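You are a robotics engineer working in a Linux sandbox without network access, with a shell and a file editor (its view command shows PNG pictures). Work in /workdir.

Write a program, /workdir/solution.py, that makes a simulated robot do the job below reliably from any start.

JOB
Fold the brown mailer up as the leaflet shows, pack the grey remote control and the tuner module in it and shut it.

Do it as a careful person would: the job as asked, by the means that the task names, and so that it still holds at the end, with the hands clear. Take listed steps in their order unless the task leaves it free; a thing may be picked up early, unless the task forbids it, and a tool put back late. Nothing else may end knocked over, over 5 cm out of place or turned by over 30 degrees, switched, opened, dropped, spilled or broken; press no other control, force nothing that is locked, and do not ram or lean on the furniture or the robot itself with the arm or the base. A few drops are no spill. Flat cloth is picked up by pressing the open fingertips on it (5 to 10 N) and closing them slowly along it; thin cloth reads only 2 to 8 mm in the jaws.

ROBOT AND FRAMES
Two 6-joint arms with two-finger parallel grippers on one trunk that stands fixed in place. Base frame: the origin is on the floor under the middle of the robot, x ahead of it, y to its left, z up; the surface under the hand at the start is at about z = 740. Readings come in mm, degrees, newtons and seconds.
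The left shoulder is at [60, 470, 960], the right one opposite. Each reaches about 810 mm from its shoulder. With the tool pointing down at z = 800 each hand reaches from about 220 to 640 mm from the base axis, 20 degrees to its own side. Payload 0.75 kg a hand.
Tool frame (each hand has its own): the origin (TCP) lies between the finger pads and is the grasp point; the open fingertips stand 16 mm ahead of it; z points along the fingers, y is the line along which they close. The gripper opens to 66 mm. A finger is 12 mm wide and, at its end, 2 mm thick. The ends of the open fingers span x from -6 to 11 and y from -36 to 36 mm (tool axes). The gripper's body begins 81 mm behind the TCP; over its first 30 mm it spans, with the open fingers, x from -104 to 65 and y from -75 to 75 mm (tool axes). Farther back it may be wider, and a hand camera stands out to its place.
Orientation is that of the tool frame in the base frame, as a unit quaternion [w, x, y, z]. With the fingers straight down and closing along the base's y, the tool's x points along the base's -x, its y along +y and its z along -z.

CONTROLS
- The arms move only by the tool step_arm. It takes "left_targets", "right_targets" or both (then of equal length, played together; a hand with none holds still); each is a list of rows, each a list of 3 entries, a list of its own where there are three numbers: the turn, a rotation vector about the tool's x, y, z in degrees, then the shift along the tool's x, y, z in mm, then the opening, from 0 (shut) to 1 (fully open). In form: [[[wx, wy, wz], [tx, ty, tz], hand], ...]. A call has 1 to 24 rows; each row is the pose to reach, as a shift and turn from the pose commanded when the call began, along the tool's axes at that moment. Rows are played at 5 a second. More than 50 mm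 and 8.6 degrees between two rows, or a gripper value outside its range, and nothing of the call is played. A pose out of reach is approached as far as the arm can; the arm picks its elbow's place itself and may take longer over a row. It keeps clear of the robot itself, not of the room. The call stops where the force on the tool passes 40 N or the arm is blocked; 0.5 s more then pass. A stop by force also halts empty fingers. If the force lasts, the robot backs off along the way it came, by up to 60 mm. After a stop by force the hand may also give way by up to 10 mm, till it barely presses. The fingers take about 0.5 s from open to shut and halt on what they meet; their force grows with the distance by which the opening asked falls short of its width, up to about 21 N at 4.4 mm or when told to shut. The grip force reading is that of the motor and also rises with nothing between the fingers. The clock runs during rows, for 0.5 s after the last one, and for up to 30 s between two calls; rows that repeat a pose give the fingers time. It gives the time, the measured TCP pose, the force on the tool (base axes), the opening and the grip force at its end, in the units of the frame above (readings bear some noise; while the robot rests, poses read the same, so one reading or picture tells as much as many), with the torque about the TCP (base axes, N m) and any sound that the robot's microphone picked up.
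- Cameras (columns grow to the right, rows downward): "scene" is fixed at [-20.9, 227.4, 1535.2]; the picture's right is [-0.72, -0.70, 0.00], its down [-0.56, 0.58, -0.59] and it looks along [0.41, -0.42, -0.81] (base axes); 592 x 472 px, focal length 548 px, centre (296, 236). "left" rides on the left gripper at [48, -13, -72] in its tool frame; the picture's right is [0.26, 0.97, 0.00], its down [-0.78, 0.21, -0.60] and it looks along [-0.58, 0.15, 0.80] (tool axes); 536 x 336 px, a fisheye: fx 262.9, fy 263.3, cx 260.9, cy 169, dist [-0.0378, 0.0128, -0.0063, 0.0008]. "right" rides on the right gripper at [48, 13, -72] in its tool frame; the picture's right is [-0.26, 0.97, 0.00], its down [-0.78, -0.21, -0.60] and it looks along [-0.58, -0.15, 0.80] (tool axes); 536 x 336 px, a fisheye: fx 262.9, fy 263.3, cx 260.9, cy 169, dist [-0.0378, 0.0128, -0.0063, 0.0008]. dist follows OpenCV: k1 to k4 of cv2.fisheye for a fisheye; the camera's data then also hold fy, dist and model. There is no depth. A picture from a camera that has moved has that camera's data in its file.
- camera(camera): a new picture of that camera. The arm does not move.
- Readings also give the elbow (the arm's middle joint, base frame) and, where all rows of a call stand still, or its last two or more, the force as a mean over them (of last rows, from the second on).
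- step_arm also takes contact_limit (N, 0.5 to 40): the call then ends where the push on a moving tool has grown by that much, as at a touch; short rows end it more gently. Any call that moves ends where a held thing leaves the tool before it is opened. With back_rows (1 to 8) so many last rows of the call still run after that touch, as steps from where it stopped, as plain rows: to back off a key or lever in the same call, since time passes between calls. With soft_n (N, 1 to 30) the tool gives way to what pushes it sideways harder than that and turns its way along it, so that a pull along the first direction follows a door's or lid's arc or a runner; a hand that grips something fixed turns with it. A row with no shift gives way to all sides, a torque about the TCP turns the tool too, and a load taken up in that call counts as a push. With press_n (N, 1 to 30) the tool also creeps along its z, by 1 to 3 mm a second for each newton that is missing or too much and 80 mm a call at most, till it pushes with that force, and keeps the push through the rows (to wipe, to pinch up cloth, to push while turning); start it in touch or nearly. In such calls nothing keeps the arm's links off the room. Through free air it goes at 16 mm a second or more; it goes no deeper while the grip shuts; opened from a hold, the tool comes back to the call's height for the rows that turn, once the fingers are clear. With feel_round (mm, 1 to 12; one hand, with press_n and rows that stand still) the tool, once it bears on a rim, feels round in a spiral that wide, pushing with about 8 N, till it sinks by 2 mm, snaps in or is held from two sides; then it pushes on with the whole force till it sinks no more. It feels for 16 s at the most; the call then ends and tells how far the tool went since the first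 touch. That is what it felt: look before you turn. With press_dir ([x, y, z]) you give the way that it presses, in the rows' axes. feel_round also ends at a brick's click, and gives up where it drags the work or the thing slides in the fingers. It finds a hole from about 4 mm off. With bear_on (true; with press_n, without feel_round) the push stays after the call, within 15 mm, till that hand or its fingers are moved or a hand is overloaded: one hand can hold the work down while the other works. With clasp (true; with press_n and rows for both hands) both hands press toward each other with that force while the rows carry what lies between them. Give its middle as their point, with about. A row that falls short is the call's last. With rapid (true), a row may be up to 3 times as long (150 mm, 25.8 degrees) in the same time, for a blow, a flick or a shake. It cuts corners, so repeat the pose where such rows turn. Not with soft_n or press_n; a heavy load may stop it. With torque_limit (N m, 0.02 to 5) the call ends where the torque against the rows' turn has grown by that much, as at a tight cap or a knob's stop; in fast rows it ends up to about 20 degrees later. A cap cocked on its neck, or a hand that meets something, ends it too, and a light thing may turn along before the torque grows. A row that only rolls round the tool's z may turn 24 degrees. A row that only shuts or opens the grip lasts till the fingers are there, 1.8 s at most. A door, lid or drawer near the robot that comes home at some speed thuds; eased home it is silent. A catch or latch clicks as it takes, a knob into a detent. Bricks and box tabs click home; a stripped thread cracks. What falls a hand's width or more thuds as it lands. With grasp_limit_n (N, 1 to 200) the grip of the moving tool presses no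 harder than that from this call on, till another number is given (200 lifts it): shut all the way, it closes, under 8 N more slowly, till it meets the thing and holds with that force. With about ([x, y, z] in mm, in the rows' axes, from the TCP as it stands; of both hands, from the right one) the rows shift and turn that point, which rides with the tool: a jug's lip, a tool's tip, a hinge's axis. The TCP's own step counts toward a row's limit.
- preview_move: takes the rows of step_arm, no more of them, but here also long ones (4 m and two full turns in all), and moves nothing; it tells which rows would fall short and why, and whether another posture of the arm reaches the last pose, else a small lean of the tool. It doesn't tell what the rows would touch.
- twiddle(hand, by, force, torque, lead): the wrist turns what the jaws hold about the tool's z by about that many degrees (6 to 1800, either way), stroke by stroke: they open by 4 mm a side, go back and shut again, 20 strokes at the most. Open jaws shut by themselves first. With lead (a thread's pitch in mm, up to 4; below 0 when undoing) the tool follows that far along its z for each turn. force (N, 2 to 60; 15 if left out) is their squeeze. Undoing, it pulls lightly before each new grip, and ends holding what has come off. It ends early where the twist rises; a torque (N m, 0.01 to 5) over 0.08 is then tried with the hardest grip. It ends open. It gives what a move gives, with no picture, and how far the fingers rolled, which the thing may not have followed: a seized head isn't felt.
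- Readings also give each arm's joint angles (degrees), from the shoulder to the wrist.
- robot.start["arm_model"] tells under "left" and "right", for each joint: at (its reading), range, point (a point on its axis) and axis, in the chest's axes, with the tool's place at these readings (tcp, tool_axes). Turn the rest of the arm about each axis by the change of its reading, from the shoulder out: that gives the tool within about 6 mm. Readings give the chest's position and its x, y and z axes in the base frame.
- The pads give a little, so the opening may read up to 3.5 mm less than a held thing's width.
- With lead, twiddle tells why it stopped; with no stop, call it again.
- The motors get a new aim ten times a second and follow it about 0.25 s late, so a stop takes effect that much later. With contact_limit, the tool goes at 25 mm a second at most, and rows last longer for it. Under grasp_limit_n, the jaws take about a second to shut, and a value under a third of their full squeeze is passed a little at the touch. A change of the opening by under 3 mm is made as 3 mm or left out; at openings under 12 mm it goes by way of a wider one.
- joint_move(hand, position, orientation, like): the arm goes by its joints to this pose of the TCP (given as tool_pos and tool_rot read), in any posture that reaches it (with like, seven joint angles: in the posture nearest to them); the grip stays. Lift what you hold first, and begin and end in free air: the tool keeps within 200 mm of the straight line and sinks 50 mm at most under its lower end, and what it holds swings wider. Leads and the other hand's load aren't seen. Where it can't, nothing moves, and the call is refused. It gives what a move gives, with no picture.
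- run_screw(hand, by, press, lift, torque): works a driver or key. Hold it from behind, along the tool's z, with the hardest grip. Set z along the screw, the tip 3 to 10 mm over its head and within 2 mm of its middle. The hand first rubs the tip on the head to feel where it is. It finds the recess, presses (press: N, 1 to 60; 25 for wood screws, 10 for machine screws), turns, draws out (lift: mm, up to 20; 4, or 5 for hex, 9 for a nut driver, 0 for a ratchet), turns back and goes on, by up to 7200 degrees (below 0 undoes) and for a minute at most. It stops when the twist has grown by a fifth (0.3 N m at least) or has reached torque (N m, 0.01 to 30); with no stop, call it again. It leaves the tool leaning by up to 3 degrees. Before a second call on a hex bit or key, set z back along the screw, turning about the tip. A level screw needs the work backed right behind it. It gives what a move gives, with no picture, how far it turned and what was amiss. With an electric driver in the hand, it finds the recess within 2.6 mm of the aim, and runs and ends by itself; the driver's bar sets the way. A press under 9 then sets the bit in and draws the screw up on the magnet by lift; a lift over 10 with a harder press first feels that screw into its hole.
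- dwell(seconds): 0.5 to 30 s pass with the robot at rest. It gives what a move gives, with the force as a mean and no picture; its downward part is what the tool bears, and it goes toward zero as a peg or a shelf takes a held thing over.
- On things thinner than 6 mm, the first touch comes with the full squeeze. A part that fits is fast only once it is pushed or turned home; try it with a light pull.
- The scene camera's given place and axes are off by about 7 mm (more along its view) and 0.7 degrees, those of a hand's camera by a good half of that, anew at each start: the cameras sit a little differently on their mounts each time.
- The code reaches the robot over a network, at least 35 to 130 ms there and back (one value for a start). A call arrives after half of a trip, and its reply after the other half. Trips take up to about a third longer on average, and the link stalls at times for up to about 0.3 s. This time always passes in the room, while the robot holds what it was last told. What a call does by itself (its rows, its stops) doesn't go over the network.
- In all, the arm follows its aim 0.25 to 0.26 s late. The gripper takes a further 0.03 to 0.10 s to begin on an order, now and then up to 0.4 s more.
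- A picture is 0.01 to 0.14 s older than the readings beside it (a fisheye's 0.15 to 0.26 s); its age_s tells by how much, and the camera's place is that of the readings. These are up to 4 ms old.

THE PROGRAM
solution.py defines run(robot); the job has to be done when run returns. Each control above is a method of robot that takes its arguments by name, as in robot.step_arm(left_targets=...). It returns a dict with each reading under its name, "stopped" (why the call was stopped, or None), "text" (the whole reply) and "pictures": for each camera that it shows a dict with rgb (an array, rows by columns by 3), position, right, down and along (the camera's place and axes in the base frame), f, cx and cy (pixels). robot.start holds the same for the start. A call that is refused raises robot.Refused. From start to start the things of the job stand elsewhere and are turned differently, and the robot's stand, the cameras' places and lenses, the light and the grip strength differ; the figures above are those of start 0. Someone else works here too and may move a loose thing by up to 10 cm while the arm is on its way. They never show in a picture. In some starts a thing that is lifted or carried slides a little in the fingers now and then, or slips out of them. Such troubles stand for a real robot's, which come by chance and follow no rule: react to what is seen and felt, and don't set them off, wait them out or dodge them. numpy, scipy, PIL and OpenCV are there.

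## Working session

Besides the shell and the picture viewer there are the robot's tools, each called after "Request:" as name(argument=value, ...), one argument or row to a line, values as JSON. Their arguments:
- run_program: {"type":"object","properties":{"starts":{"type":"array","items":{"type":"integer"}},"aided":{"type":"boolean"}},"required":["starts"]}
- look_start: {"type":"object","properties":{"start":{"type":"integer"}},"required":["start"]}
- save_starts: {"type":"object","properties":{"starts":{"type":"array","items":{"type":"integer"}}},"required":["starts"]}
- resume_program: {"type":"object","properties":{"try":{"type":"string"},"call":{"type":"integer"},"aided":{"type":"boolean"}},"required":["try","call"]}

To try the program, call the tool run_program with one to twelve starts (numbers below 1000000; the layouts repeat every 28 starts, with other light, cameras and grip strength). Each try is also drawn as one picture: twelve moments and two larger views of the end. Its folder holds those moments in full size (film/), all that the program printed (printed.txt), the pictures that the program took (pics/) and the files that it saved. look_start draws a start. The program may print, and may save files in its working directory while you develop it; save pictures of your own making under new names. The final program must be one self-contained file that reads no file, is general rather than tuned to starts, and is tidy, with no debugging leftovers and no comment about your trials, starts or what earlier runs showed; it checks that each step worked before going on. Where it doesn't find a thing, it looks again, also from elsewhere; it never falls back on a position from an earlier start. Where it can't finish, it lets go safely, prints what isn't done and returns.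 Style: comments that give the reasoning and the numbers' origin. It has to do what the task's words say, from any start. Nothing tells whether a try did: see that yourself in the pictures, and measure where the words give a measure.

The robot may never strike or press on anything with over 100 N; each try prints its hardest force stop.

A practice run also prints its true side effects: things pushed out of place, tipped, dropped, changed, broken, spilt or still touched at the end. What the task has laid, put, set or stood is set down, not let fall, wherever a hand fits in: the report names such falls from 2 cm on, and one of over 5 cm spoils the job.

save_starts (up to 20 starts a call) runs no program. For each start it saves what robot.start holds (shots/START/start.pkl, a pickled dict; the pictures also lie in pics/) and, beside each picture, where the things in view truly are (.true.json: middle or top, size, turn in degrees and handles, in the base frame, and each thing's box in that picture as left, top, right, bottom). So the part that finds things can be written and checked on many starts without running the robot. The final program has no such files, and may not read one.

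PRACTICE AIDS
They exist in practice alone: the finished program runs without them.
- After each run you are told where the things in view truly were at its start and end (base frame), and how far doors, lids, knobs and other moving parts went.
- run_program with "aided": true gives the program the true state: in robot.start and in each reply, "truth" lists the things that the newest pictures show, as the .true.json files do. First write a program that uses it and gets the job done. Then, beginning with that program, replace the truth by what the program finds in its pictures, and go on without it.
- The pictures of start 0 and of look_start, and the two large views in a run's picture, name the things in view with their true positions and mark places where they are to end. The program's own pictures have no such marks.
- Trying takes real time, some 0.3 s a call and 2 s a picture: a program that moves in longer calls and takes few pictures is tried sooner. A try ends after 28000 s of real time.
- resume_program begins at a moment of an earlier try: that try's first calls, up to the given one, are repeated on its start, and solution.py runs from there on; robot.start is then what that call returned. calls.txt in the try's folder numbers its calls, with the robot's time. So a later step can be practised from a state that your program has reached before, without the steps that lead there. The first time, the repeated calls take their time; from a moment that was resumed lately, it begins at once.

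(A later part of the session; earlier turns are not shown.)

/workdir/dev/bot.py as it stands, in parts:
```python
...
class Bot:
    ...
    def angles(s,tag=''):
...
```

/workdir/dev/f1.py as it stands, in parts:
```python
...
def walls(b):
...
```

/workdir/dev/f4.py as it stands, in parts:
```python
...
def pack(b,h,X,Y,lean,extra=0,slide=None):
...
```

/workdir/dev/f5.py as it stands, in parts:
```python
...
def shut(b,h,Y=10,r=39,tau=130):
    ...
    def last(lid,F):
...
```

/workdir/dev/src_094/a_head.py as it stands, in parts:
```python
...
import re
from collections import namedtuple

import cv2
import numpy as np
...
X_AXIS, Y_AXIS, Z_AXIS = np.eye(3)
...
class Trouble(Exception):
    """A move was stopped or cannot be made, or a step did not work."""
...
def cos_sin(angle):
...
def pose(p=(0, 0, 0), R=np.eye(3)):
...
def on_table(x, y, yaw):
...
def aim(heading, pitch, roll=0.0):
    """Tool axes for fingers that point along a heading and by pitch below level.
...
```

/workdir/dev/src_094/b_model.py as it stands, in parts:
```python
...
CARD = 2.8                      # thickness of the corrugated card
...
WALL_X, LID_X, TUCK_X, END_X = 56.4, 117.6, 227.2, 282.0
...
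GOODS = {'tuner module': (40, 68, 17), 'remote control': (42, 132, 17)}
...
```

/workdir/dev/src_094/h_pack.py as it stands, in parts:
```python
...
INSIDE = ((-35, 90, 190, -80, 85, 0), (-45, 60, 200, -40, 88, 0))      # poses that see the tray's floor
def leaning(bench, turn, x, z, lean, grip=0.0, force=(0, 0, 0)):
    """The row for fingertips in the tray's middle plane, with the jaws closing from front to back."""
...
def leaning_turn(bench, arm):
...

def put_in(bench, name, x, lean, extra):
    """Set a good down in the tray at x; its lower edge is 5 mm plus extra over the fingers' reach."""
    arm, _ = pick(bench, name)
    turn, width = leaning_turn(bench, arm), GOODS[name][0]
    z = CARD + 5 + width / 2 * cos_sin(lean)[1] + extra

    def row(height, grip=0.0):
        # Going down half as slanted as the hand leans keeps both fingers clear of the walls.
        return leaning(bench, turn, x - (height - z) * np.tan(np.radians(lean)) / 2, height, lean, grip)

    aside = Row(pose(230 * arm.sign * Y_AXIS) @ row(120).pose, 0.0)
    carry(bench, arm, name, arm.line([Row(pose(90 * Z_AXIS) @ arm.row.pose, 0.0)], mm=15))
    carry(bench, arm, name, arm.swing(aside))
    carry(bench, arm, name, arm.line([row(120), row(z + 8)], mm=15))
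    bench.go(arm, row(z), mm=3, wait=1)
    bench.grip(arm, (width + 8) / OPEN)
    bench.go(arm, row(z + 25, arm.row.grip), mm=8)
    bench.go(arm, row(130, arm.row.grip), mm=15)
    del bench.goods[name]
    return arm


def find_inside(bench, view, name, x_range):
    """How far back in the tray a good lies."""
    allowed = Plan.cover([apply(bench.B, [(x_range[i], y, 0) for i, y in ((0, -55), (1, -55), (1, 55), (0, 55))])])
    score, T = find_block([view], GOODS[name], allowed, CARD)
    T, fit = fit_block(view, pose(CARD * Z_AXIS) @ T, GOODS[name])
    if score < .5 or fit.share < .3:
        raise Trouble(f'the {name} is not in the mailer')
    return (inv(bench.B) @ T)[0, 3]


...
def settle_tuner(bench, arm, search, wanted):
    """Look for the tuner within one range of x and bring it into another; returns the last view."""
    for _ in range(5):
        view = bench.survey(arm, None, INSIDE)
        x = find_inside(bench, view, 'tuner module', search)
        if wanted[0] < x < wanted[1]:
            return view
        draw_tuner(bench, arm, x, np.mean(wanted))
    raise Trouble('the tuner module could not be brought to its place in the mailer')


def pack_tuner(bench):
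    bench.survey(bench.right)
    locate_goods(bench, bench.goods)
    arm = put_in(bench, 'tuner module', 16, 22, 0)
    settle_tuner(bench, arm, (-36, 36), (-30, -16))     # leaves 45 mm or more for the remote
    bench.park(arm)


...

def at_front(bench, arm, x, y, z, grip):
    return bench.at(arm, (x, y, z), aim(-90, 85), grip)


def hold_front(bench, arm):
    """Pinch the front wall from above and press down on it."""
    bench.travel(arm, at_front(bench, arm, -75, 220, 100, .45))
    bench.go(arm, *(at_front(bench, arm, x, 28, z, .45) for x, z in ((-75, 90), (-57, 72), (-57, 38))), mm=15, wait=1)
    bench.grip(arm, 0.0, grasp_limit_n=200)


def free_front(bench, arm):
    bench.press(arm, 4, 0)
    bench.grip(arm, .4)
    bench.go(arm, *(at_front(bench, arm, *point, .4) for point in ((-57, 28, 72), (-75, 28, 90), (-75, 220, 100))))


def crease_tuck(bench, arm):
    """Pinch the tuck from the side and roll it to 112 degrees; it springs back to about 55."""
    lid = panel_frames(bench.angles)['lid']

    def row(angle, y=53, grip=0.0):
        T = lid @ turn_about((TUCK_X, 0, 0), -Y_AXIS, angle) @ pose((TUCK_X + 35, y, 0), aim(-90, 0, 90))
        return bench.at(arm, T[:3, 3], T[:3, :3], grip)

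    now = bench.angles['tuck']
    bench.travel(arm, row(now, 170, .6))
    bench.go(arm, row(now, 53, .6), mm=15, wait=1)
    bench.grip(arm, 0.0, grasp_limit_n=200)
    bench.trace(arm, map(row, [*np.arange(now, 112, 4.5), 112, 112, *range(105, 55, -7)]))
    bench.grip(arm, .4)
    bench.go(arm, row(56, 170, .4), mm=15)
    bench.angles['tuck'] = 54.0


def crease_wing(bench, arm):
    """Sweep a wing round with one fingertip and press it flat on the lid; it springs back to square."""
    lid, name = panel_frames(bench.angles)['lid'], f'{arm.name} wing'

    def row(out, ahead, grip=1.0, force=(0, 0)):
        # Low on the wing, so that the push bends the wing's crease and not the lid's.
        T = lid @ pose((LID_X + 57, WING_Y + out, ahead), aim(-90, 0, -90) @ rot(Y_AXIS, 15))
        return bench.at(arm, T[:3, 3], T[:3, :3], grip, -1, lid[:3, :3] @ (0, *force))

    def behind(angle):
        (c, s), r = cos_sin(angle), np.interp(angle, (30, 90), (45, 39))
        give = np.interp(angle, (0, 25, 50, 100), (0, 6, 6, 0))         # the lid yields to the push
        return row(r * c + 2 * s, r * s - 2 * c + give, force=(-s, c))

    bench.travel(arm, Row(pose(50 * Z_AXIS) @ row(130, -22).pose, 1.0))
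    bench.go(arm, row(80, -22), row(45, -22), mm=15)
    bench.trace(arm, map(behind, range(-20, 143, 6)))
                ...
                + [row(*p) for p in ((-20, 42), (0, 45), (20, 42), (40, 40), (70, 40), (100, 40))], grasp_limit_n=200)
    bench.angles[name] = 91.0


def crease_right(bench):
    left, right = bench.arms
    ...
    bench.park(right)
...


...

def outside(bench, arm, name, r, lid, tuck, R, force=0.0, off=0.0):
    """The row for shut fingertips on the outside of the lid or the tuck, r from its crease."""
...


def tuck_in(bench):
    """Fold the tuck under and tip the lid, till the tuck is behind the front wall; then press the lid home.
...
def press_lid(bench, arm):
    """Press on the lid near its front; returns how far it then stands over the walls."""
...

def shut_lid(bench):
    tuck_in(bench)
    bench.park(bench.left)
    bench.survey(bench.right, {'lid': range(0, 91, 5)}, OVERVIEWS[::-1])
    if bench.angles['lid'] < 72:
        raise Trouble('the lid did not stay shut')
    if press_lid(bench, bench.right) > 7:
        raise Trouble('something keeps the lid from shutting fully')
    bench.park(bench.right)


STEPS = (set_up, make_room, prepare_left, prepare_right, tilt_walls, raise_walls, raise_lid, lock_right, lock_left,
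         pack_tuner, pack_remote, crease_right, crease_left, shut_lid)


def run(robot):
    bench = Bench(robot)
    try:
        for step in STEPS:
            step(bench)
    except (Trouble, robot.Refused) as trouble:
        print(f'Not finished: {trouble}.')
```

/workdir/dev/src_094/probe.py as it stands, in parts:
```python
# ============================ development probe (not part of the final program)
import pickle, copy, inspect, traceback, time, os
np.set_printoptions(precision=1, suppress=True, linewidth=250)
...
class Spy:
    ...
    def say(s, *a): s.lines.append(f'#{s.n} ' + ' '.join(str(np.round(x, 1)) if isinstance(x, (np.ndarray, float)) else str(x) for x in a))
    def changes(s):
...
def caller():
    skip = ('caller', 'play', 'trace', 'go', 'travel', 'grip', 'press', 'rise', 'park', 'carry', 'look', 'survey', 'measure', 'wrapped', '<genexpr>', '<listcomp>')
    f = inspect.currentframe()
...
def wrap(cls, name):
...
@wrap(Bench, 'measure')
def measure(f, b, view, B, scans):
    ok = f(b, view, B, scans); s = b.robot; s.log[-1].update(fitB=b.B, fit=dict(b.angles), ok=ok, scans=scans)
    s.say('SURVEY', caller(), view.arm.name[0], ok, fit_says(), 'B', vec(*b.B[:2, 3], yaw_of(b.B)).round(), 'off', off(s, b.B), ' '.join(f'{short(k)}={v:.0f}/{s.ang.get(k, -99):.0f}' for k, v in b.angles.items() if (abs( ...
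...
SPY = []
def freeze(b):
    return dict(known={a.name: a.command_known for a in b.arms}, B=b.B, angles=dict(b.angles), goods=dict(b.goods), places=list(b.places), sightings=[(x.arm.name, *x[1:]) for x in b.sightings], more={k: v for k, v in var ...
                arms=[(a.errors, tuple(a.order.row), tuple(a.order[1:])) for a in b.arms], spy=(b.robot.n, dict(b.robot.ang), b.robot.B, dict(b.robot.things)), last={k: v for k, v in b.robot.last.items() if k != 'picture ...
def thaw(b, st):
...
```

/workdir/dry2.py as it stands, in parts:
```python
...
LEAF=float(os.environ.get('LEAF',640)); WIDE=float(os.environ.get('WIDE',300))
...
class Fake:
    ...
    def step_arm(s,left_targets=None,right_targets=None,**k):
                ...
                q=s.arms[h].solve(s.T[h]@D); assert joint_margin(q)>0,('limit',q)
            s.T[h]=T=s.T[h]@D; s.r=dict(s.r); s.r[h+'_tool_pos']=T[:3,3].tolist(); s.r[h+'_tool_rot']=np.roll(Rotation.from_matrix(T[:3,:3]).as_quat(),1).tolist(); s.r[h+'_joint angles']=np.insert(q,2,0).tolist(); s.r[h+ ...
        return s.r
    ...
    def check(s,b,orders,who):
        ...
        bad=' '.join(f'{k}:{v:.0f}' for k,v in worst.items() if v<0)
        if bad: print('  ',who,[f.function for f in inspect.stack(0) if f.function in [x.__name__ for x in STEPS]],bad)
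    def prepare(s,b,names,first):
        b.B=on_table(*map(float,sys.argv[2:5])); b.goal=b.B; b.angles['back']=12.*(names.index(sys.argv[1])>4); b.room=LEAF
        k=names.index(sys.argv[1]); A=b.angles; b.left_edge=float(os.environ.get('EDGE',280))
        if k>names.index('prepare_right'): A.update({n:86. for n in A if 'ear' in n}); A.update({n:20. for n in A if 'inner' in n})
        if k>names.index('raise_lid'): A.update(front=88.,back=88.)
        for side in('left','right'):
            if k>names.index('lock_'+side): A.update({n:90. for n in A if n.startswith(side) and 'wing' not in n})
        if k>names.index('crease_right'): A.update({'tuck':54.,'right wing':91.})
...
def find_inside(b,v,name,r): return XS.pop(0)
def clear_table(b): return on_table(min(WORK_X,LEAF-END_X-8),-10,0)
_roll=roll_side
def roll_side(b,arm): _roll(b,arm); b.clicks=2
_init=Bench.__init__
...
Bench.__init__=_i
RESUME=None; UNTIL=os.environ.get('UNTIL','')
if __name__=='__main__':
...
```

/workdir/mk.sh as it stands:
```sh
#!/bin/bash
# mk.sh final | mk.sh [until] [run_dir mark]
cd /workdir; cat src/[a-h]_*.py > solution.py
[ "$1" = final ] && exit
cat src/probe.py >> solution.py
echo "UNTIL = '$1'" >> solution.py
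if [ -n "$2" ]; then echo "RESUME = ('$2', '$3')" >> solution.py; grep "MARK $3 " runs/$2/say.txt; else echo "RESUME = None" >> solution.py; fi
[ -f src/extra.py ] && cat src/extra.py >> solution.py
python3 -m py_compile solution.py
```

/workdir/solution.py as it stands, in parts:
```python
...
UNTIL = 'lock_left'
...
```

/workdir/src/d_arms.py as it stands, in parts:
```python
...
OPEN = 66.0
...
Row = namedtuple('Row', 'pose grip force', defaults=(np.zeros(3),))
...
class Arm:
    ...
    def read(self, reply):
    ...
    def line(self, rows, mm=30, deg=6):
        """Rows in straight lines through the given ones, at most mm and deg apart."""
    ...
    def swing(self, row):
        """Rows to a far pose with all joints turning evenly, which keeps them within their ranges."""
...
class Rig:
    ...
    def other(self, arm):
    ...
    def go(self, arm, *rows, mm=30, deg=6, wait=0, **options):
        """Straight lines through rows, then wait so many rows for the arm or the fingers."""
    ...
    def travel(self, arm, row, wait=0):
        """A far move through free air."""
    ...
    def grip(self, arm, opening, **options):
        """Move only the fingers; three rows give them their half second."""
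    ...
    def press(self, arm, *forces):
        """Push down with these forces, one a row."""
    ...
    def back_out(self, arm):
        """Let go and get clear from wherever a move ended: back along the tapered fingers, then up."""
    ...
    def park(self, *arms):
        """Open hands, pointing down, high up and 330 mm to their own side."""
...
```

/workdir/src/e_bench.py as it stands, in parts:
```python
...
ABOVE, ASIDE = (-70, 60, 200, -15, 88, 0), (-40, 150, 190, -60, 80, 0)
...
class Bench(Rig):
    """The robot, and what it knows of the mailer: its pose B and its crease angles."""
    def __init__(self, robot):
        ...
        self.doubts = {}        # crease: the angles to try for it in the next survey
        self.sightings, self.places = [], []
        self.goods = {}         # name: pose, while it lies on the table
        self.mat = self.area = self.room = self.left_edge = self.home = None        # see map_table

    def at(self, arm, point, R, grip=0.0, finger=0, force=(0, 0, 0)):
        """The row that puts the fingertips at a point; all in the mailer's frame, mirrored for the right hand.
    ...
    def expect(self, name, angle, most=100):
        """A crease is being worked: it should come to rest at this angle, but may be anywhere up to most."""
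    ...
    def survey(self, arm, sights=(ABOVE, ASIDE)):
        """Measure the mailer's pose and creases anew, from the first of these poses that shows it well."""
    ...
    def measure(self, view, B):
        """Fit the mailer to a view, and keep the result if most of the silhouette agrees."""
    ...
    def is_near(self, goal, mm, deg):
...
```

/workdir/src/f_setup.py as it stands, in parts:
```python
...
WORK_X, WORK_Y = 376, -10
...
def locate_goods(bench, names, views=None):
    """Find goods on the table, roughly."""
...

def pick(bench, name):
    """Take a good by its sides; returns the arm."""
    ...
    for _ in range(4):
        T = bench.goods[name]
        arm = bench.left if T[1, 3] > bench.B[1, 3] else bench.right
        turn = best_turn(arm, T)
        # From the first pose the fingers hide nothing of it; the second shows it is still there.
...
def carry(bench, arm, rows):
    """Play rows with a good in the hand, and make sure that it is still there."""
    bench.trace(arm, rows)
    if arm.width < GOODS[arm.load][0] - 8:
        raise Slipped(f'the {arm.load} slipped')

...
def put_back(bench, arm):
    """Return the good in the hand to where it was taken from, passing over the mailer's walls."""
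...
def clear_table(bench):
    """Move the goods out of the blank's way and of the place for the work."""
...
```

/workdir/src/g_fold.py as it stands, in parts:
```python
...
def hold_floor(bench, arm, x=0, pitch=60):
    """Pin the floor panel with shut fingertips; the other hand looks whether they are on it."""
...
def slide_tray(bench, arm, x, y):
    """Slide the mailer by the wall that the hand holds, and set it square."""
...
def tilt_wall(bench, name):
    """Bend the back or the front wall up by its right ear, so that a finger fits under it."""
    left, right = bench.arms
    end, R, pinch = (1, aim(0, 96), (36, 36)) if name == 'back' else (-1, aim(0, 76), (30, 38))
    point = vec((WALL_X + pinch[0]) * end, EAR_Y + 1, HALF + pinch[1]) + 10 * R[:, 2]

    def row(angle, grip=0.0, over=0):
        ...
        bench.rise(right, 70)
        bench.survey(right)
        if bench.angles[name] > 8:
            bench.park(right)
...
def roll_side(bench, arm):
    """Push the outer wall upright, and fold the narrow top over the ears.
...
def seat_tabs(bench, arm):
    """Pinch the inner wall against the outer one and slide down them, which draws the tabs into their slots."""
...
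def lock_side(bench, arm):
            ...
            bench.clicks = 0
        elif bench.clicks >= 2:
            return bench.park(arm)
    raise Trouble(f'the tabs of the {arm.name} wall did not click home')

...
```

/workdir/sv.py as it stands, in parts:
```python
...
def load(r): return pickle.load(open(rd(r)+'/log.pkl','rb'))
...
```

```bash
cd /workdir && python3 - <<'EOF'
import re
p='src/h_pack.py'; s=open(p).read()

# ---- packing part
a=s.index("def put_in(bench"); b=s.index("def find_inside(")
s=s[:a]+'''def at_front(bench, arm, x, y, z, grip):
    return bench.at(arm, (x, y, z), aim(-90, 85), grip)


def hold_front(bench, arm, x, y):
    """Pinch the front wall from above, slide the tray to x and y by it, and press it down."""
    bench.survey(arm)
    bench.travel(arm, at_front(bench, arm, -75, 220, 100, .45))
    bench.go(arm, *(at_front(bench, arm, x, 28, z, .45) for x, z in ((-75, 90), (-57, 72), (-57, 38))), mm=15, wait=1)
    bench.grip(arm, 0.0, grasp_limit_n=200)
    if not .8 < arm.width < 2 * CARD:
        raise Trouble('the front wall is not between the fingers')
    slide_tray(bench, arm, x, y)
    bench.press(arm, 3, 6, 8)


def free_front(bench, arm):
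    bench.press(arm, 4, 0)
    bench.grip(arm, .4)
    bench.go(arm, *(at_front(bench, arm, *point, .4) for point in ((-57, 28, 72), (-75, 28, 90), (-75, 220, 100))))
    bench.park(arm)


def put_in(bench, arm, name, x, lean, extra):
    """Set a good down in the tray at x; its lower edge is 5 mm plus extra over the fingers' reach."""
    bench.survey(arm)
    if not bench.is_near(on_table(WORK_X, WORK_Y, 0), 30, 10):
        hold_front(bench, arm, WORK_X, WORK_Y)
        free_front(bench, arm)
        bench.survey(arm)
    bench.park(arm)
    arm = pick(bench, name)
    turn, width = leaning_turn(bench, arm), GOODS[name][0]
    z = CARD + 5 + width / 2 * cos_sin(lean)[1] + extra

    def row(height, grip=0.0):
        # Going down half as slanted as the hand leans keeps both fingers clear of the walls.
        return leaning(bench, turn, x - (height - z) * np.tan(np.radians(lean)) / 2, height, lean, grip)

    carry(bench, arm, arm.line([Row(pose(90 * Z_AXIS) @ arm.row.pose, 0.0)], mm=15))
    carry(bench, arm, arm.swing(Row(pose(230 * arm.sign * Y_AXIS) @ row(120).pose, 0.0)))
    carry(bench, arm, arm.line([row(120), row(z + 8)], mm=15))
    bench.go(arm, row(z), mm=3, wait=1)
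    del bench.goods[name]
    arm.load = None
    bench.grip(arm, (width + 8) / OPEN)
    bench.go(arm, row(z + 25, arm.row.grip), mm=8)
    bench.go(arm, row(130, arm.row.grip), mm=15)
    return arm


'''+s[b:]
s=s.replace("bench.survey(arm, None, INSIDE)","bench.survey(arm, INSIDE)")
a=s.index("def pack_tuner(bench"); b=s.index("def crease_tuck(")
s=s[:a]+'''def pack(bench, name, *place):
    """Put a good in, unless an earlier try did; returns a hand to look into the tray with."""
    return put_in(bench, hand_for(bench, name), name, *place) if name in bench.goods else bench.right


def pack_tuner(bench):
    arm = pack(bench, 'tuner module', 16, 22, 0)
    settle_tuner(bench, arm, (-36, 36), (-30, -16))     # leaves 45 mm or more for the remote
    bench.park(arm)


def pack_remote(bench):
    arm = pack(bench, 'remote control', 28, 27, 3)
    # The opening fingers push the tuner forward, but the tuck has to come down in front of it.
    find_inside(bench, settle_tuner(bench, arm, (-36, -5), (-27, -8)), 'remote control', (5, 36))
    bench.park(arm)


# ------------------------------------------------------------------------------ shutting the lid

SHUT_X = 360        # the lid's top is reached only this near


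'''+s[b:]
s=s.replace("""    now = bench.angles['tuck']
    bench.travel""","""    now = bench.angles['tuck']
    bench.expect('tuck', 54)
    bench.travel""").replace("    bench.angles['tuck'] = 54.0\n","")
s=s.replace("""    bench.travel(arm, Row(pose(50 * Z_AXIS) @ row(130, -22).pose, 1.0))""","""    bench.expect(name, 91)
    bench.travel(arm, Row(pose(50 * Z_AXIS) @ row(130, -22).pose, 1.0))""").replace("    bench.angles[name] = 91.0\n","")
a=s.index("def crease_right(bench"); b=s.index("def outside(")
s=s[:a]+'''def crease_lid(bench, arm, y):
    """Crease the wing on this hand's side, and the tuck, while the other hand holds the tray at y."""
    holder, wing = bench.other(arm), f'{arm.name} wing'
    hold_front(bench, holder, SHUT_X, y)
    bench.survey(arm, (ASIDE, ABOVE))
    if bench.angles['tuck'] < 25:
        crease_tuck(bench, arm)
    if bench.angles[wing] < 78:
        crease_wing(bench, arm)
    bench.park(arm)
    free_front(bench, holder)
    bench.survey(holder)
    bench.park(holder)
    if bench.angles['tuck'] < 25 or bench.angles[wing] < 78:
        raise Trouble(f'the tuck or the {wing} does not stay folded')


def crease_right(bench):
    crease_lid(bench, bench.right, 0)


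def crease_left(bench):
    # The left hand will lie level, 12 cm over the table, and has to clear the neighbour's things.
    crease_lid(bench, bench.left, min(bench.left_edge - 305, 0))


'''+s[b:]
a=s.index("def shut_lid(bench")
s=s[:a]+'''def shut_lid(bench):
    if bench.angles['lid'] < 20:
        tuck_in(bench)
    bench.park(*bench.arms)
    bench.expect('lid', 90, 90)
    bench.survey(bench.right, (ASIDE, ABOVE))
    if bench.angles['lid'] < 72:
        raise Trouble('the lid did not stay shut')
    if press_lid(bench, bench.right) > 7:
        raise Trouble('something keeps the lid from shutting fully')
    bench.park(bench.right)


# ----------------------------------------------------------------------------------- the whole job

# Each step begins and ends with the hands parked, and goes on from how it finds things.
STEPS = ((set_up, 'find the mailer'),
         (make_room, 'lay it within reach'),
         (prepare_left, 'crease the flaps on the left'),
         (prepare_right, 'crease the flaps on the right'),
         (tilt_back, 'lift the back wall'),
         (tilt_front, 'lift the front wall'),
         (fold_right, 'raise these walls and lock the right side over their ears'),
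         (fold_left, 'lock the left side'),
         (pack_tuner, 'pack the tuner module'),
         (pack_remote, 'pack the remote control'),
         (crease_right, 'fold the tuck and the right wing'),
         (crease_left, 'fold the left wing'),
         (shut_lid, 'shut the lid'))


def retreat(bench):
    """Let go safely from wherever a step ended; a hand that holds the mailer down goes last."""
    for arm in sorted(bench.arms, key=lambda arm: arm not in bench.movers):
        for _ in range(3):
            with suppress(Trouble, bench.robot.Refused):
                if holds(arm):
                    put_back(bench, arm)
                bench.back_out(arm)
                bench.park(arm)
                break


def take_stock(bench):
    """See how things stand after a step that went wrong."""
    for name in ('front', 'back'):
        if not bench.locked and bench.angles[name] > 45:
            bench.expect(name, 48)      # it was only held up, and has sprung back
    if bench.sightings:
        bench.survey(bench.right)
        bench.park(bench.right)
    for arm in bench.arms:
        if arm.load and not holds(arm):
            name, arm.load = arm.load, None
            try:
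                locate_goods(bench, [name])
            except Trouble:
                del bench.goods[name]       # not on the table: the packing looks for it in the tray
            bench.park(*bench.arms)


def attempt(bench, step):
    """Try a step up to four times; returns why the last try failed, or None."""
    for tries in range(4):
        try:
            if tries:
                take_stock(bench)
            return step(bench)
        except (Trouble, bench.robot.Refused) as trouble:
            why = trouble
            retreat(bench)
    return why


def run(robot):
    bench = Bench(robot)
    for done, (step, _) in enumerate(STEPS):
        why = attempt(bench, step)
        if why:
            print(f'Gave up: {why}. Not done: {"; ".join(task for _, task in STEPS[done:])}.')
            return
    print('The mailer is folded, packed and shut.')
'''
open(p,'w').write(s)

p='src/a_head.py'; s=open(p).read()
s=s.replace("from collections import namedtuple\n","from collections import namedtuple\nfrom contextlib import suppress\n")
open(p,'w').write(s)

p='src/e_bench.py'; s=open(p).read()
s=s.replace("""        self.sightings, self.places = [], []
""","""        self.locked = set()     # the names of the sides whose tabs are home
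        self.sightings, self.places = [], []
""")
open(p,'w').write(s)

p='src/f_setup.py'; s=open(p).read()
s=s.replace('''def pick(bench, name):''','''def hand_for(bench, name):
    return bench.left if bench.goods[name][1, 3] > bench.B[1, 3] else bench.right


def holds(arm):
    return arm.load and arm.width > GOODS[arm.load][0] - 8 and not arm.row.grip


def pick(bench, name):''')
s=s.replace("""        T = bench.goods[name]
        arm = bench.left if T[1, 3] > bench.B[1, 3] else bench.right
""","""        T, arm = bench.goods[name], hand_for(bench, name)
""")
s=s.replace("    if arm.width < GOODS[arm.load][0] - 8:\n","    if not holds(arm):\n")
open(p,'w').write(s)

p='src/g_fold.py'; s=open(p).read()
s=s.replace("""        elif bench.clicks >= 2:
            return bench.park(arm)""","""        elif bench.clicks >= 2:
            bench.locked.add(arm.name)
            return bench.park(arm)""")
s=s.replace("""    left, right = bench.arms
    hold_floor(bench, left, 22, 66)""","""    left, right = bench.arms
    if 'right' in bench.locked:
        return
    hold_floor(bench, left, 22, 66)""")
s=s.replace("""    bench.survey(right)
    bench.travel(right, row(-6, 100, 58))""","""    if 'left' in bench.locked:
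        return
    bench.survey(right)
    bench.travel(right, row(-6, 100, 58))""")
open(p,'w').write(s)

p='src/probe.py'; s=open(p).read()
s=s.replace("""def measure(f, b, view, B, scans):
    ok = f(b, view, B, scans); s""","""def measure(f, b, view, B):
    scans = list(b.doubts); ok = f(b, view, B); s""")
s=s.replace("'carry', 'look'","'carry', 'pin_command', 'look'")
s=s.replace("more={k: v for k, v in vars(b).items() if k not in ('robot', 'arms',","more={k: copy.deepcopy(v) for k, v in vars(b).items() if k not in ('robot', 'movers', 'arms',")
a=s.index("def run(robot):")
s=s[:a]+'''@wrap(globals(), 'retreat')
def _retreat(f, b):
    e = sys.exc_info()[1]; b.robot.say('TROUBLE', [f'{x.name}:{x.lineno}' for x in traceback.extract_tb(e.__traceback__) if x.name != 'wrapped'][1:], repr(e)[:130]); print(b.robot.lines[-1][-150:])
    if STRICT: raise KeyError('strict')
    f(b)
STRICT = False
def run(robot):
    s = Spy(robot); SPY[:] = [s]; b = Bench(s); names = [f.__name__ for f, _ in STEPS]; first = 0
    try:
        if RESUME:
            thaw(b, pickle.load(open(f'/workdir/runs/{RESUME[0]}/states.pkl', 'rb'))[RESUME[1]]); first = names.index(RESUME[1]) + 1
        if hasattr(type(robot), 'prepare'): first = robot.prepare(b, names, first)
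        for f, _ in STEPS[first:]:
            why = attempt(b, f)
            if why: s.say('GAVE UP', f.__name__, why); print(s.lines[-1]); return
            s.states[f.__name__] = freeze(b); s.say('MARK', f.__name__, 't', s.last.get('t'), f'real {time.time() - s.t0:.0f}', s.changes())
            if f.__name__ == UNTIL: break
        print('ok')
    except Exception as e:
        s.say('FAIL', [f'{x.name}:{x.lineno}' for x in traceback.extract_tb(e.__traceback__) if x.name != 'wrapped'][1:], repr(e)); print(s.lines[-1][-150:])
    finally:
        open('say.txt', 'w').write('\\n'.join(s.lines) + '\\n'); pickle.dump(s.moves, open('moves.pkl', 'wb')); pickle.dump(s.log, open('log.pkl', 'wb')); pickle.dump(s.states, open('states.pkl', 'wb'))
'''
s=s.replace("import pickle, copy, inspect, traceback, time, os","import pickle, copy, inspect, traceback, time, os, sys")
open(p,'w').write(s)

p='dry2.py'; s=open(p).read()
s=s.replace("[x.__name__ for x in STEPS]","[x.__name__ for x,_ in STEPS]")
s=s.replace("b.goal=b.B; b.angles['back']=12.*(names.index(sys.argv[1])>4); b.room=LEAF","b.room=LEAF; b.home=on_table(min(WORK_X,LEAF-END_X-8),-10,0)")
s=s.replace("        if k>names.index('raise_lid'): A.update(front=88.,back=88.)","        if k>names.index('tilt_back'): A.update(back=16.)\n        if k>names.index('tilt_front'): A.update(front=22.)\n        if k>names.index('fold_right'): A.update(front=88.,back=88.)")
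s=s.replace("names.index('lock_'+side)","names.index('fold_'+side)")
s=s.replace("def clear_table(b): return on_table(min(WORK_X,LEAF-END_X-8),-10,0)","def clear_table(b): pass")
s=s.replace("_roll=roll_side\ndef roll_side(b,arm): _roll(b,arm); b.clicks=2","_seat=seat_tabs\ndef seat_tabs(b,arm): _seat(b,arm); b.clicks=2")
s=s.replace("s.r[h+'_grip_width']=66*g if g else 40","s.r[h+'_grip_width']=66*g if g else 2 if any(f.function=='hold_front' for f in inspect.stack(0)) else 40")
s=s.replace("RESUME=None;","RESUME=None; STRICT=True;")
open(p,'w').write(s)
EOF
./mk.sh && time python3 dry2.py set_up 400 30 15
```

```text
   prop_front:3 ['fold_right'] ltable:-9 lbody front:-2
   prop_front:4 ['fold_right'] ltable:-16 lbody front:-5 lbody lfear:-3
   prop_front:5 ['fold_right'] ltable:-16 lbody front:-5 lbody lfear:-3
   raise_back:12 ['fold_right'] r~tuck:-11 r~rwin:-6
   raise_back:16 ['fold_right'] ltable:-16 lbody front:-5 lbody lfear:-3
   lift_side:3 ['fold_right'] r~rinn:-9
   steer_tips:7 ['fold_right'] rbody tuck:-1
   steer_tips:7 ['fold_right'] rbody lid:-0 rbody tuck:-2
   seat_tabs:7 ['fold_right'] rbody tuck:-2
   seat_tabs:8 ['fold_right'] rbody lid:-2 rbody tuck:-3 rbody rwin:-1
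   seat_tabs:12 ['fold_right'] rbody lid:-1 rbody tuck:-2
   seat_tabs:13 ['fold_right'] rbody lid:-3 rbody tuck:-3 rbody rwin:-1
   seat_tabs:14 ['fold_right'] rbody lid:-3 rbody tuck:-3 rbody rwin:-1
   seat_tabs:15 ['fold_right'] rbody lid:-3 rbody tuck:-3 rbody rwin:-3
   seat_tabs:12 ['fold_right'] rbody lid:-3 rbody tuck:-3 rbody rwin:-1
   seat_tabs:13 ['fold_right'] rbody lid:-3 rbody tuck:-3 rbody rwin:-1
   seat_tabs:14 ['fold_right'] rbody lid:-3 rbody tuck:-3 rbody rwin:-1
   seat_tabs:15 ['fold_right'] rbody lid:-3 rbody tuck:-3 rbody rwin:-3
   press_top:4 ['fold_right'] rbody tuck:-0
   fold_right:16 ['fold_right'] ltable:-16 lbody front:-5 lbody lfear:-3
   fold_left:18 ['fold_left'] rbody front:-0
   fold_left:19 ['fold_left'] rbody front:-0
   fold_left:20 ['fold_left'] rbody front:-0
   lift_side:3 ['fold_left'] l~linn:-4 wide:-9
   lift_side:4 ['fold_left'] wide:-7
   roll_side:8 ['fold_left'] ljoint:-0
   steer_tips:7 ['fold_left'] lbody tuck:-1
   steer_tips:7 ['fold_left'] lbody lid:-0 lbody tuck:-2 hands:-3
   seat_tabs:7 ['fold_left'] lbody tuck:-2
   seat_tabs:8 ['fold_left'] lbody lid:-2 lbody tuck:-3 lbody lwin:-1
   seat_tabs:12 ['fold_left'] lbody lid:-1 lbody tuck:-2
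   seat_tabs:13 ['fold_left'] lbody lid:-3 lbody tuck:-3 lbody lwin:-1
   seat_tabs:14 ['fold_left'] lbody lid:-3 lbody tuck:-3 lbody lwin:-1
   seat_tabs:15 ['fold_left'] lbody lid:-3 lbody tuck:-3 lbody lwin:-3
   seat_tabs:12 ['fold_left'] lbody lid:-3 lbody tuck:-3 lbody lwin:-1
   seat_tabs:13 ['fold_left'] lbody lid:-3 lbody tuck:-3 lbody lwin:-1
   seat_tabs:14 ['fold_left'] lbody lid:-3 lbody tuck:-3 lbody lwin:-1
   seat_tabs:15 ['fold_left'] lbody lid:-3 lbody tuck:-3 lbody lwin:-3
   press_top:4 ['fold_left'] lbody tuck:-0
   fold_left:23 ['fold_left'] rbody front:-0
   slide_tray:3 ['fold_left'] rbody front:-0
   fold_left:25 ['fold_left'] rbody front:-0
   pick:7 ['pack_tuner'] wide:-12
   pick:12 ['pack_tuner'] wide:-8
   slide_tray:3 ['crease_left'] rbody rwin:-4
   tuck_in:36 ['shut_lid'] rbody lid:-5 rbody tuck:-4 rbody rwin:-5
   tuck_in:38 ['shut_lid'] rbody lid:-5 rbody tuck:-5 rbody rwin:-5
   tuck_in:38 ['shut_lid'] rbody lid:-5 rbody tuck:-5
   tuck_in:41 ['shut_lid'] ldeck:-2
   tuck_in:43 ['shut_lid'] ldeck:-2
ok
379 calls 906.8 s
real	0m28.658s
user	0m27.509s
sys	0m0.203s
```

```bash
cd /workdir && python3 - <<'EOF'
p='src/h_pack.py'; s=open(p).read()
s=s.replace("""            retreat(bench)
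    return why""","""            retreat(bench)
        if any(map(holds, bench.arms)):
            break       # any further move would open the hand in mid-air
    return why""")
open(p,'w').write(s)
EOF
./mk.sh
```

```text
(no output)
```

Request:
run_program(
  starts=[30,36,38,43],
  aided=true,
)

```text
start 30: the program ran to its end; ended at 1000 s after 472 calls; force stops 0; side effects: none; picture: runs/095_start30/film.png
truly, at the start (base frame, mm): brown mailer middle [333.0, 73.0, 741.0], turned -105.0 degrees; grey remote control middle [523.0, -306.0, 749.0], turned 141.0 degrees; brown mailer inside top [337.0, 72.0, 743.0], turned -105.0 degrees; tuner module middle [510.0, 319.0, 748.0], turned 180.0 degrees; brown mailer right back ear middle [386.0, -60.0, 741.0], turned to 0.0 degrees (shut 90.0, open 0.0); brown mailer right lid wing middle [473.0, -73.0, 741.0], turned to 0.0 degrees (shut 90.0, open 0.0); brown mailer right wall top middle [292.0, -79.0, 741.0], turned to 0.0 degrees (shut 90.0, open 0.0); brown mailer right inner wall middle [283.0, -111.0, 741.0], turned to 0.0 degrees (shut 90.0, open 0.0); brown mailer right outer wall middle [301.0, -46.0, 741.0], turned to -0.0 degrees (shut 90.0, open 0.0); brown mailer left outer wall middle [366.0, 193.0, 741.0], turned to -0.0 degrees (shut 90.0, open 0.0); brown mailer left wall top middle [375.0, 226.0, 741.0], turned to 0.0 degrees (shut 90.0, open 0.0); brown mailer left inner wall middle [383.0, 258.0, 741.0], turned to 0.0 degrees (shut 90.0, open 0.0); brown mailer left front ear middle [281.0, 207.0, 741.0], turned to -0.0 degrees (shut 90.0, open 0.0); brown mailer left back ear middle [446.0, 162.0, 741.0], turned to 0.0 degrees (shut 90.0, open 0.0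); brown mailer back wall middle [417.0, 51.0, 741.0], turned to -0.0 degrees (shut 90.0, open 0.0); brown mailer lid middle [500.0, 28.0, 741.0], turned to -0.0 degrees (shut 90.0, open 0.0)
truly, at the end (base frame, mm): brown mailer middle [339.0, -5.0, 741.0], turned -90.0 degrees; grey remote control middle [371.0, 3.0, 752.0], turned 180.0 degrees; brown mailer inside top [343.0, -5.0, 743.0], turned -90.0 degrees; tuner module middle [316.0, -10.0, 751.0], turned 179.0 degrees; lens brush middle [325.0, 527.0, 789.0], turned -90.0 degrees; brown mailer right lid wing middle [337.0, -86.0, 822.0], turned to 91.8 degrees (shut 90.0, open 0.0); air blower middle [400.0, 527.0, 796.0], turned -90.0 degrees; brown mailer right wall top middle [338.0, -95.0, 802.0], turned to 92.7 degrees (shut 90.0, open 0.0); brown mailer left lid wing middle [338.0, 76.0, 822.0], turned to 92.3 degrees (shut 90.0, open 0.0); brown mailer left wall top middle [340.0, 85.0, 802.0], turned to 94.4 degrees (shut 90.0, open 0.0); brown mailer right outer wall middle [338.0, -99.0, 772.0], turned to 89.6 degrees (shut 90.0, open 0.0); swab tube middle [475.0, 527.0, 785.0], turned -90.0 degrees; brown mailer right inner wall middle [338.0, -91.0, 772.0], turned to 86.6 degrees (shut 90.0, open 0.0); brown mailer left outer wall middle [340.0, 89.0, 772.0], turned to 89.6 degrees (shut 90.0, open 0.0); brown mailer tuck flap middle [285.0, -5.0, 864.0], turned to 60.8 degrees (shut 90.0, open 0.0); brown mailer lid middle [352.0, -5.0, 838.0], turned to 48.2 degrees (shut 90.0, open 0.0)
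truly, parts that move: brown mailer right back ear turns from 90 (shut) to 0 (open) degrees: 0 at the start, 0 to 157.1 on the way, 89.5 at the end; brown mailer right lid wing turns from 90 (shut) to 0 (open) degrees: 0 at the start, -1.4 to 172 on the way, 91.8 at the end; brown mailer right wall top turns from 90 (shut) to 0 (open) degrees: 0 at the start, 0 to 95.5 on the way, 92.7 at the end; brown mailer right inner wall turns from 90 (shut) to 0 (open) degrees: 0 at the start, 0 to 110 on the way, 86.6 at the end; brown mailer right outer wall turns from 90 (shut) to 0 (open) degrees: -0 at the start, -0.1 to 90.4 on the way, 89.6 at the end; brown mailer left outer wall turns from 90 (shut) to 0 (open) degrees: -0 at the start, -0 to 90.6 on the way, 89.6 at the end; brown mailer left wall top turns from 90 (shut) to 0 (open) degrees: 0 at the start, 0 to 99.3 on the way, 94.4 at the end; brown mailer left inner wall turns from 90 (shut) to 0 (open) degrees: 0 at the start, -0.1 to 103.8 on the way, 84.9 at the end
#434 TROUBLE ['shut_lid:1823'] Trouble('the lid did not stay shut')
#445 TROUBLE ['shut_lid:1823'] Trouble('the lid did not stay shut')
#456 TROUBLE ['shut_lid:1823'] Trouble('the lid did not stay shut')
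#467 TROUBLE ['shut_lid:1823'] Trouble('the lid did not stay shut')
#472 GAVE UP shut_lid the lid did not stay shut

start 36: the program ran to its end; ended at 258 s after 162 calls; force stops 0; side effects: none; picture: runs/095_start36/film.png
truly, at the start (base frame, mm): brown mailer middle [372.0, -133.0, 741.0], turned -59.0 degrees; grey remote control middle [409.0, -410.0, 749.0], turned 88.0 degrees; brown mailer inside top [375.0, -131.0, 743.0], turned -59.0 degrees; tuner module middle [347.0, 184.0, 748.0], turned -135.0 degrees; brown mailer left back ear middle [386.0, 10.0, 741.0], turned to 0.0 degrees (shut 90.0, open 0.0); brown mailer left outer wall middle [308.0, -27.0, 741.0], turned to -0.0 degrees (shut 90.0, open 0.0); brown mailer left wall top middle [290.0, 2.0, 741.0], turned to 0.0 degrees (shut 90.0, open 0.0); brown mailer left inner wall middle [273.0, 31.0, 741.0], turned to 0.0 degrees (shut 90.0, open 0.0); brown mailer left lid wing middle [466.0, 46.0, 741.0], turned to 0.0 degrees (shut 90.0, open 0.0); brown mailer back wall middle [447.0, -88.0, 741.0], turned to -0.0 degrees (shut 90.0, open 0.0); brown mailer left front ear middle [239.0, -79.0, 741.0], turned to -0.0 degrees (shut 90.0, open 0.0); brown mailer lid middle [519.0, -43.0, 741.0], turned to -0.0 degrees (shut 90.0, open 0.0); brown mailer front wall middle [298.0, -178.0, 741.0], turned to 0.0 degrees (shut 90.0, open 0.0); brown mailer right inner wall middle [471.0, -296.0, 741.0], turned to 0.0 degrees (shut 90.0, open 0.0); brown mailer right wall top middle [454.0, -268.0, 741.0], turned to 0.0 degrees (shut 90.0, open 0.0); brown mailer right front ear middle [358.0, -275.0, 741.0], turned to -0.0 degrees (shut 90.0, open 0.0)
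truly, at the end (base frame, mm): brown mailer middle [372.0, -133.0, 741.0], turned -59.0 degrees; grey remote control middle [409.0, -410.0, 749.0], turned 88.0 degrees; brown mailer inside top [375.0, -131.0, 743.0], turned -59.0 degrees; tuner module middle [347.0, 184.0, 748.0], turned -135.0 degrees; lens brush middle [375.0, 327.0, 789.0], turned -90.0 degrees; brown mailer right front ear middle [358.0, -275.0, 741.0], turned to -0.0 degrees (shut 90.0, open 0.0); brown mailer right wall top middle [454.0, -268.0, 741.0], turned to 0.0 degrees (shut 90.0, open 0.0); brown mailer right outer wall middle [436.0, -239.0, 741.0], turned to -0.0 degrees (shut 90.0, open 0.0); brown mailer right inner wall middle [471.0, -296.0, 741.0], turned to 0.0 degrees (shut 90.0, open 0.0); brown mailer front wall middle [298.0, -178.0, 741.0], turned to 0.0 degrees (shut 90.0, open 0.0); brown mailer right back ear middle [505.0, -187.0, 741.0], turned to 0.0 degrees (shut 90.0, open 0.0); caddy middle [480.0, 483.0, 754.0], turned -90.0 degrees; brown mailer back wall middle [447.0, -88.0, 741.0], turned to -0.0 degrees (shut 90.0, open 0.0); brown mailer left front ear middle [239.0, -79.0, 741.0], turned to -0.0 degrees (shut 90.0, open 0.0); brown mailer left inner wall middle [273.0, 31.0, 741.0], turned to 0.0 degrees (shut 90.0, open 0.0); brown mailer left outer wall middle [308.0, -27.0, 741.0], turned to -0.0 degrees (shut 90.0, open 0.0)
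truly, parts that move: brown mailer left back ear turns from 90 (shut) to 0 (open) degrees: 0 at the start, 0 to 0 on the way, 0 at the end; brown mailer left outer wall turns from 90 (shut) to 0 (open) degrees: -0 at the start, -0 to -0 on the way, -0 at the end; brown mailer left wall top turns from 90 (shut) to 0 (open) degrees: 0 at the start, 0 to 0 on the way, 0 at the end; brown mailer left inner wall turns from 90 (shut) to 0 (open) degrees: 0 at the start, 0 to 0 on the way, 0 at the end; brown mailer left lid wing turns from 90 (shut) to 0 (open) degrees: 0 at the start, 0 to 0 on the way, 0 at the end; brown mailer back wall turns from 90 (shut) to 0 (open) degrees: -0 at the start, -0 to -0 on the way, -0 at the end; brown mailer left front ear turns from 90 (shut) to 0 (open) degrees: -0 at the start, -0 to -0 on the way, -0 at the end; brown mailer lid turns from 90 (shut) to 0 (open) degrees: -0 at the start, -0 to -0 on the way, -0 at the end
#38 TROUBLE ['set_up:1136', 'calibrate:844'] Trouble('the arms could not be calibrated on the blank')
#78 TROUBLE ['set_up:1136', 'calibrate:844'] Trouble('the arms could not be calibrated on the blank')
#118 TROUBLE ['set_up:1136', 'calibrate:844'] Trouble('the arms could not be calibrated on the blank')
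#158 TROUBLE ['set_up:1136', 'calibrate:844'] Trouble('the arms could not be calibrated on the blank')
#162 GAVE UP set_up the arms could not be calibrated on the blank

start 38: the program ran to its end; ended at 966 s after 447 calls; force stops 0; side effects: none; picture: runs/095_start38/film.png
truly, at the start (base frame, mm): brown mailer middle [372.0, -4.0, 741.0], turned -90.0 degrees; grey remote control middle [371.0, -353.0, 749.0], turned 87.0 degrees; brown mailer inside top [376.0, -3.0, 743.0], turned -90.0 degrees; tuner module middle [395.0, 300.0, 748.0], turned 51.0 degrees; brown mailer left outer wall middle [371.0, 120.0, 741.0], turned to -0.0 degrees (shut 90.0, open 0.0); brown mailer left wall top middle [370.0, 154.0, 741.0], turned to 0.0 degrees (shut 90.0, open 0.0); brown mailer left front ear middle [285.0, 111.0, 741.0], turned to -0.0 degrees (shut 90.0, open 0.0); brown mailer left inner wall middle [370.0, 188.0, 741.0], turned to 0.0 degrees (shut 90.0, open 0.0); brown mailer left back ear middle [456.0, 112.0, 741.0], turned to 0.0 degrees (shut 90.0, open 0.0); brown mailer front wall middle [285.0, -4.0, 741.0], turned to 0.0 degrees (shut 90.0, open 0.0); brown mailer right front ear middle [287.0, -119.0, 741.0], turned to -0.0 degrees (shut 90.0, open 0.0); brown mailer back wall middle [459.0, -3.0, 741.0], turned to -0.0 degrees (shut 90.0, open 0.0); brown mailer right outer wall middle [372.0, -128.0, 741.0], turned to -0.0 degrees (shut 90.0, open 0.0); lens brush middle [325.0, 377.0, 789.0], turned -90.0 degrees; brown mailer right wall top middle [373.0, -161.0, 741.0], turned to 0.0 degrees (shut 90.0, open 0.0); brown mailer left lid wing middle [544.0, 102.0, 741.0], turned to 0.0 degrees (shut 90.0, open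 0.0)
truly, at the end (base frame, mm): brown mailer middle [361.0, -6.0, 741.0], turned -91.0 degrees; grey remote control middle [391.0, -1.0, 752.0], turned 180.0 degrees; brown mailer inside top [365.0, -7.0, 743.0], turned -91.0 degrees; tuner module middle [340.0, -11.0, 751.0], turned 178.0 degrees; lens brush middle [325.0, 377.0, 789.0], turned -90.0 degrees; air blower middle [400.0, 377.0, 796.0], turned -90.0 degrees; swab tube middle [475.0, 377.0, 785.0], turned -90.0 degrees; brown mailer right wall top middle [359.0, -97.0, 803.0], turned to 86.8 degrees (shut 90.0, open 0.0); screen cleaner middle [550.0, 377.0, 792.0], turned -90.0 degrees; brown mailer left wall top middle [362.0, 84.0, 803.0], turned to 90.4 degrees (shut 90.0, open 0.0); brown mailer right outer wall middle [359.0, -100.0, 772.0], turned to 89.6 degrees (shut 90.0, open 0.0); brown mailer right inner wall middle [359.0, -93.0, 773.0], turned to 92.6 degrees (shut 90.0, open 0.0); brown mailer right lid wing middle [360.0, -88.0, 778.0], turned to 91.8 degrees (shut 90.0, open 0.0); brown mailer left outer wall middle [362.0, 87.0, 772.0], turned to 89.5 degrees (shut 90.0, open 0.0); brown mailer left inner wall middle [362.0, 80.0, 772.0], turned to 88.9 degrees (shut 90.0, open 0.0); brown mailer left lid wing middle [362.0, 74.0, 778.0], turned to 93.1 degrees (shut 90.0, open 0.0)
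truly, parts that move: brown mailer left outer wall turns from 90 (shut) to 0 (open) degrees: -0 at the start, -0.1 to 90.4 on the way, 89.5 at the end; brown mailer left wall top turns from 90 (shut) to 0 (open) degrees: 0 at the start, 0 to 95.9 on the way, 90.4 at the end; brown mailer left front ear turns from 90 (shut) to 0 (open) degrees: -0 at the start, -0.1 to 159.8 on the way, 89.5 at the end; brown mailer left inner wall turns from 90 (shut) to 0 (open) degrees: 0 at the start, 0 to 107.9 on the way, 88.9 at the end; brown mailer left back ear turns from 90 (shut) to 0 (open) degrees: 0 at the start, -0.1 to 159.2 on the way, 89.5 at the end; brown mailer front wall turns from 90 (shut) to 0 (open) degrees: 0 at the start, 0 to 90.1 on the way, 89.2 at the end; brown mailer right front ear turns from 90 (shut) to 0 (open) degrees: -0 at the start, -0 to 157.2 on the way, 89.5 at the end; brown mailer back wall turns from 90 (shut) to 0 (open) degrees: -0 at the start, -0 to 91.3 on the way, 91.2 at the end
ok

start 43: the program ran to its end; ended at 1385 s after 629 calls; force stops 14, the hardest at 44 N; side effects: none; picture: runs/095_start43/film.png
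truly, at the start (base frame, mm): brown mailer middle [327.0, -54.0, 741.0], turned -61.0 degrees; grey remote control middle [447.0, -406.0, 749.0], turned -172.0 degrees; brown mailer inside top [330.0, -52.0, 743.0], turned -61.0 degrees; tuner module middle [463.0, 268.0, 748.0], turned -93.0 degrees; brown mailer right inner wall middle [419.0, -222.0, 741.0], turned to 0.0 degrees (shut 90.0, open 0.0); brown mailer right wall top middle [403.0, -193.0, 741.0], turned to 0.0 degrees (shut 90.0, open 0.0); brown mailer right front ear middle [307.0, -196.0, 741.0], turned to -0.0 degrees (shut 90.0, open 0.0); brown mailer right outer wall middle [386.0, -163.0, 741.0], turned to -0.0 degrees (shut 90.0, open 0.0); brown mailer right back ear middle [457.0, -114.0, 741.0], turned to 0.0 degrees (shut 90.0, open 0.0); brown mailer left outer wall middle [267.0, 55.0, 741.0], turned to -0.0 degrees (shut 90.0, open 0.0); brown mailer left wall top middle [251.0, 84.0, 741.0], turned to 0.0 degrees (shut 90.0, open 0.0); brown mailer left inner wall middle [235.0, 113.0, 741.0], turned to 0.0 degrees (shut 90.0, open 0.0); brown mailer left back ear middle [347.0, 88.0, 741.0], turned to 0.0 degrees (shut 90.0, open 0.0); brown mailer front wall middle [251.0, -96.0, 741.0], turned to 0.0 degrees (shut 90.0, open 0.0); brown mailer left front ear middle [196.0, 5.0, 741.0], turned to -0.0 degrees (shut 90.0, open 0.0); brown mailer back wall middle [403.0, -12.0, 741.0], turned to -0.0 degrees (shut 90.0, open 0.0)
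truly, at the end (base frame, mm): brown mailer middle [508.0, -7.0, 741.0], turned -86.0 degrees; grey remote control middle [447.0, -406.0, 749.0], turned -172.0 degrees; brown mailer inside top [512.0, -7.0, 743.0], turned -86.0 degrees; tuner module middle [463.0, 268.0, 748.0], turned -93.0 degrees; lens brush middle [325.0, 377.0, 789.0], turned -90.0 degrees; air blower middle [400.0, 377.0, 796.0], turned -90.0 degrees; swab tube middle [475.0, 377.0, 785.0], turned -90.0 degrees; screen cleaner middle [550.0, 377.0, 792.0], turned -90.0 degrees; brown mailer left inner wall middle [493.0, 178.0, 759.0], turned to 34.9 degrees (shut 90.0, open 0.0); brown mailer right inner wall middle [516.0, -119.0, 814.0], turned to 78.5 degrees (shut 90.0, open 0.0); brown mailer right wall top middle [518.0, -140.0, 792.0], turned to 9.7 degrees (shut 90.0, open 0.0); brown mailer right front ear middle [461.0, -104.0, 780.0], turned to 83.6 degrees (shut 90.0, open 0.0); brown mailer left front ear middle [447.0, 82.0, 780.0], turned to 81.8 degrees (shut 90.0, open 0.0); caddy middle [430.0, 533.0, 754.0], turned -90.0 degrees; brown mailer left wall top middle [496.0, 150.0, 742.0], turned to 0.1 degrees (shut 90.0, open 0.0); brown mailer right outer wall middle [516.0, -120.0, 765.0], turned to 51.1 degrees (shut 90.0, open 0.0)
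truly, parts that move: brown mailer right inner wall turns from 90 (shut) to 0 (open) degrees: 0 at the start, 0 to 136.5 on the way, 78.5 at the end; brown mailer right wall top turns from 90 (shut) to 0 (open) degrees: 0 at the start, -14.5 to 83.2 on the way, 9.7 at the end; brown mailer right front ear turns from 90 (shut) to 0 (open) degrees: -0 at the start, -0 to 161.2 on the way, 83.6 at the end; brown mailer right outer wall turns from 90 (shut) to 0 (open) degrees: -0 at the start, -0 to 91.7 on the way, 51.1 at the end; brown mailer right back ear turns from 90 (shut) to 0 (open) degrees: 0 at the start, 0 to 158.7 on the way, 82.5 at the end; brown mailer left outer wall turns from 90 (shut) to 0 (open) degrees: -0 at the start, -0.1 to 2.5 on the way, 0.2 at the end; brown mailer left wall top turns from 90 (shut) to 0 (open) degrees: 0 at the start, 0 to 10.1 on the way, 0.1 at the end; brown mailer left inner wall turns from 90 (shut) to 0 (open) degrees: 0 at the start, 0 to 78.7 on the way, 34.9 at the end
#330 TROUBLE ['fold_right:1510', 'lock_side:1492'] Trouble('the tabs of the right wall did not click home')
#426 TROUBLE ['fold_right:1510', 'lock_side:1492'] Trouble('the tabs of the right wall did not click home')
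#521 TROUBLE ['fold_right:1510', 'lock_side:1492'] Trouble('the tabs of the right wall did not click home')
#621 TROUBLE ['fold_right:1510', 'lock_side:1492'] Trouble('the tabs of the right wall did not click home')
#629 GAVE UP fold_right the tabs of the right wall did not click home
```

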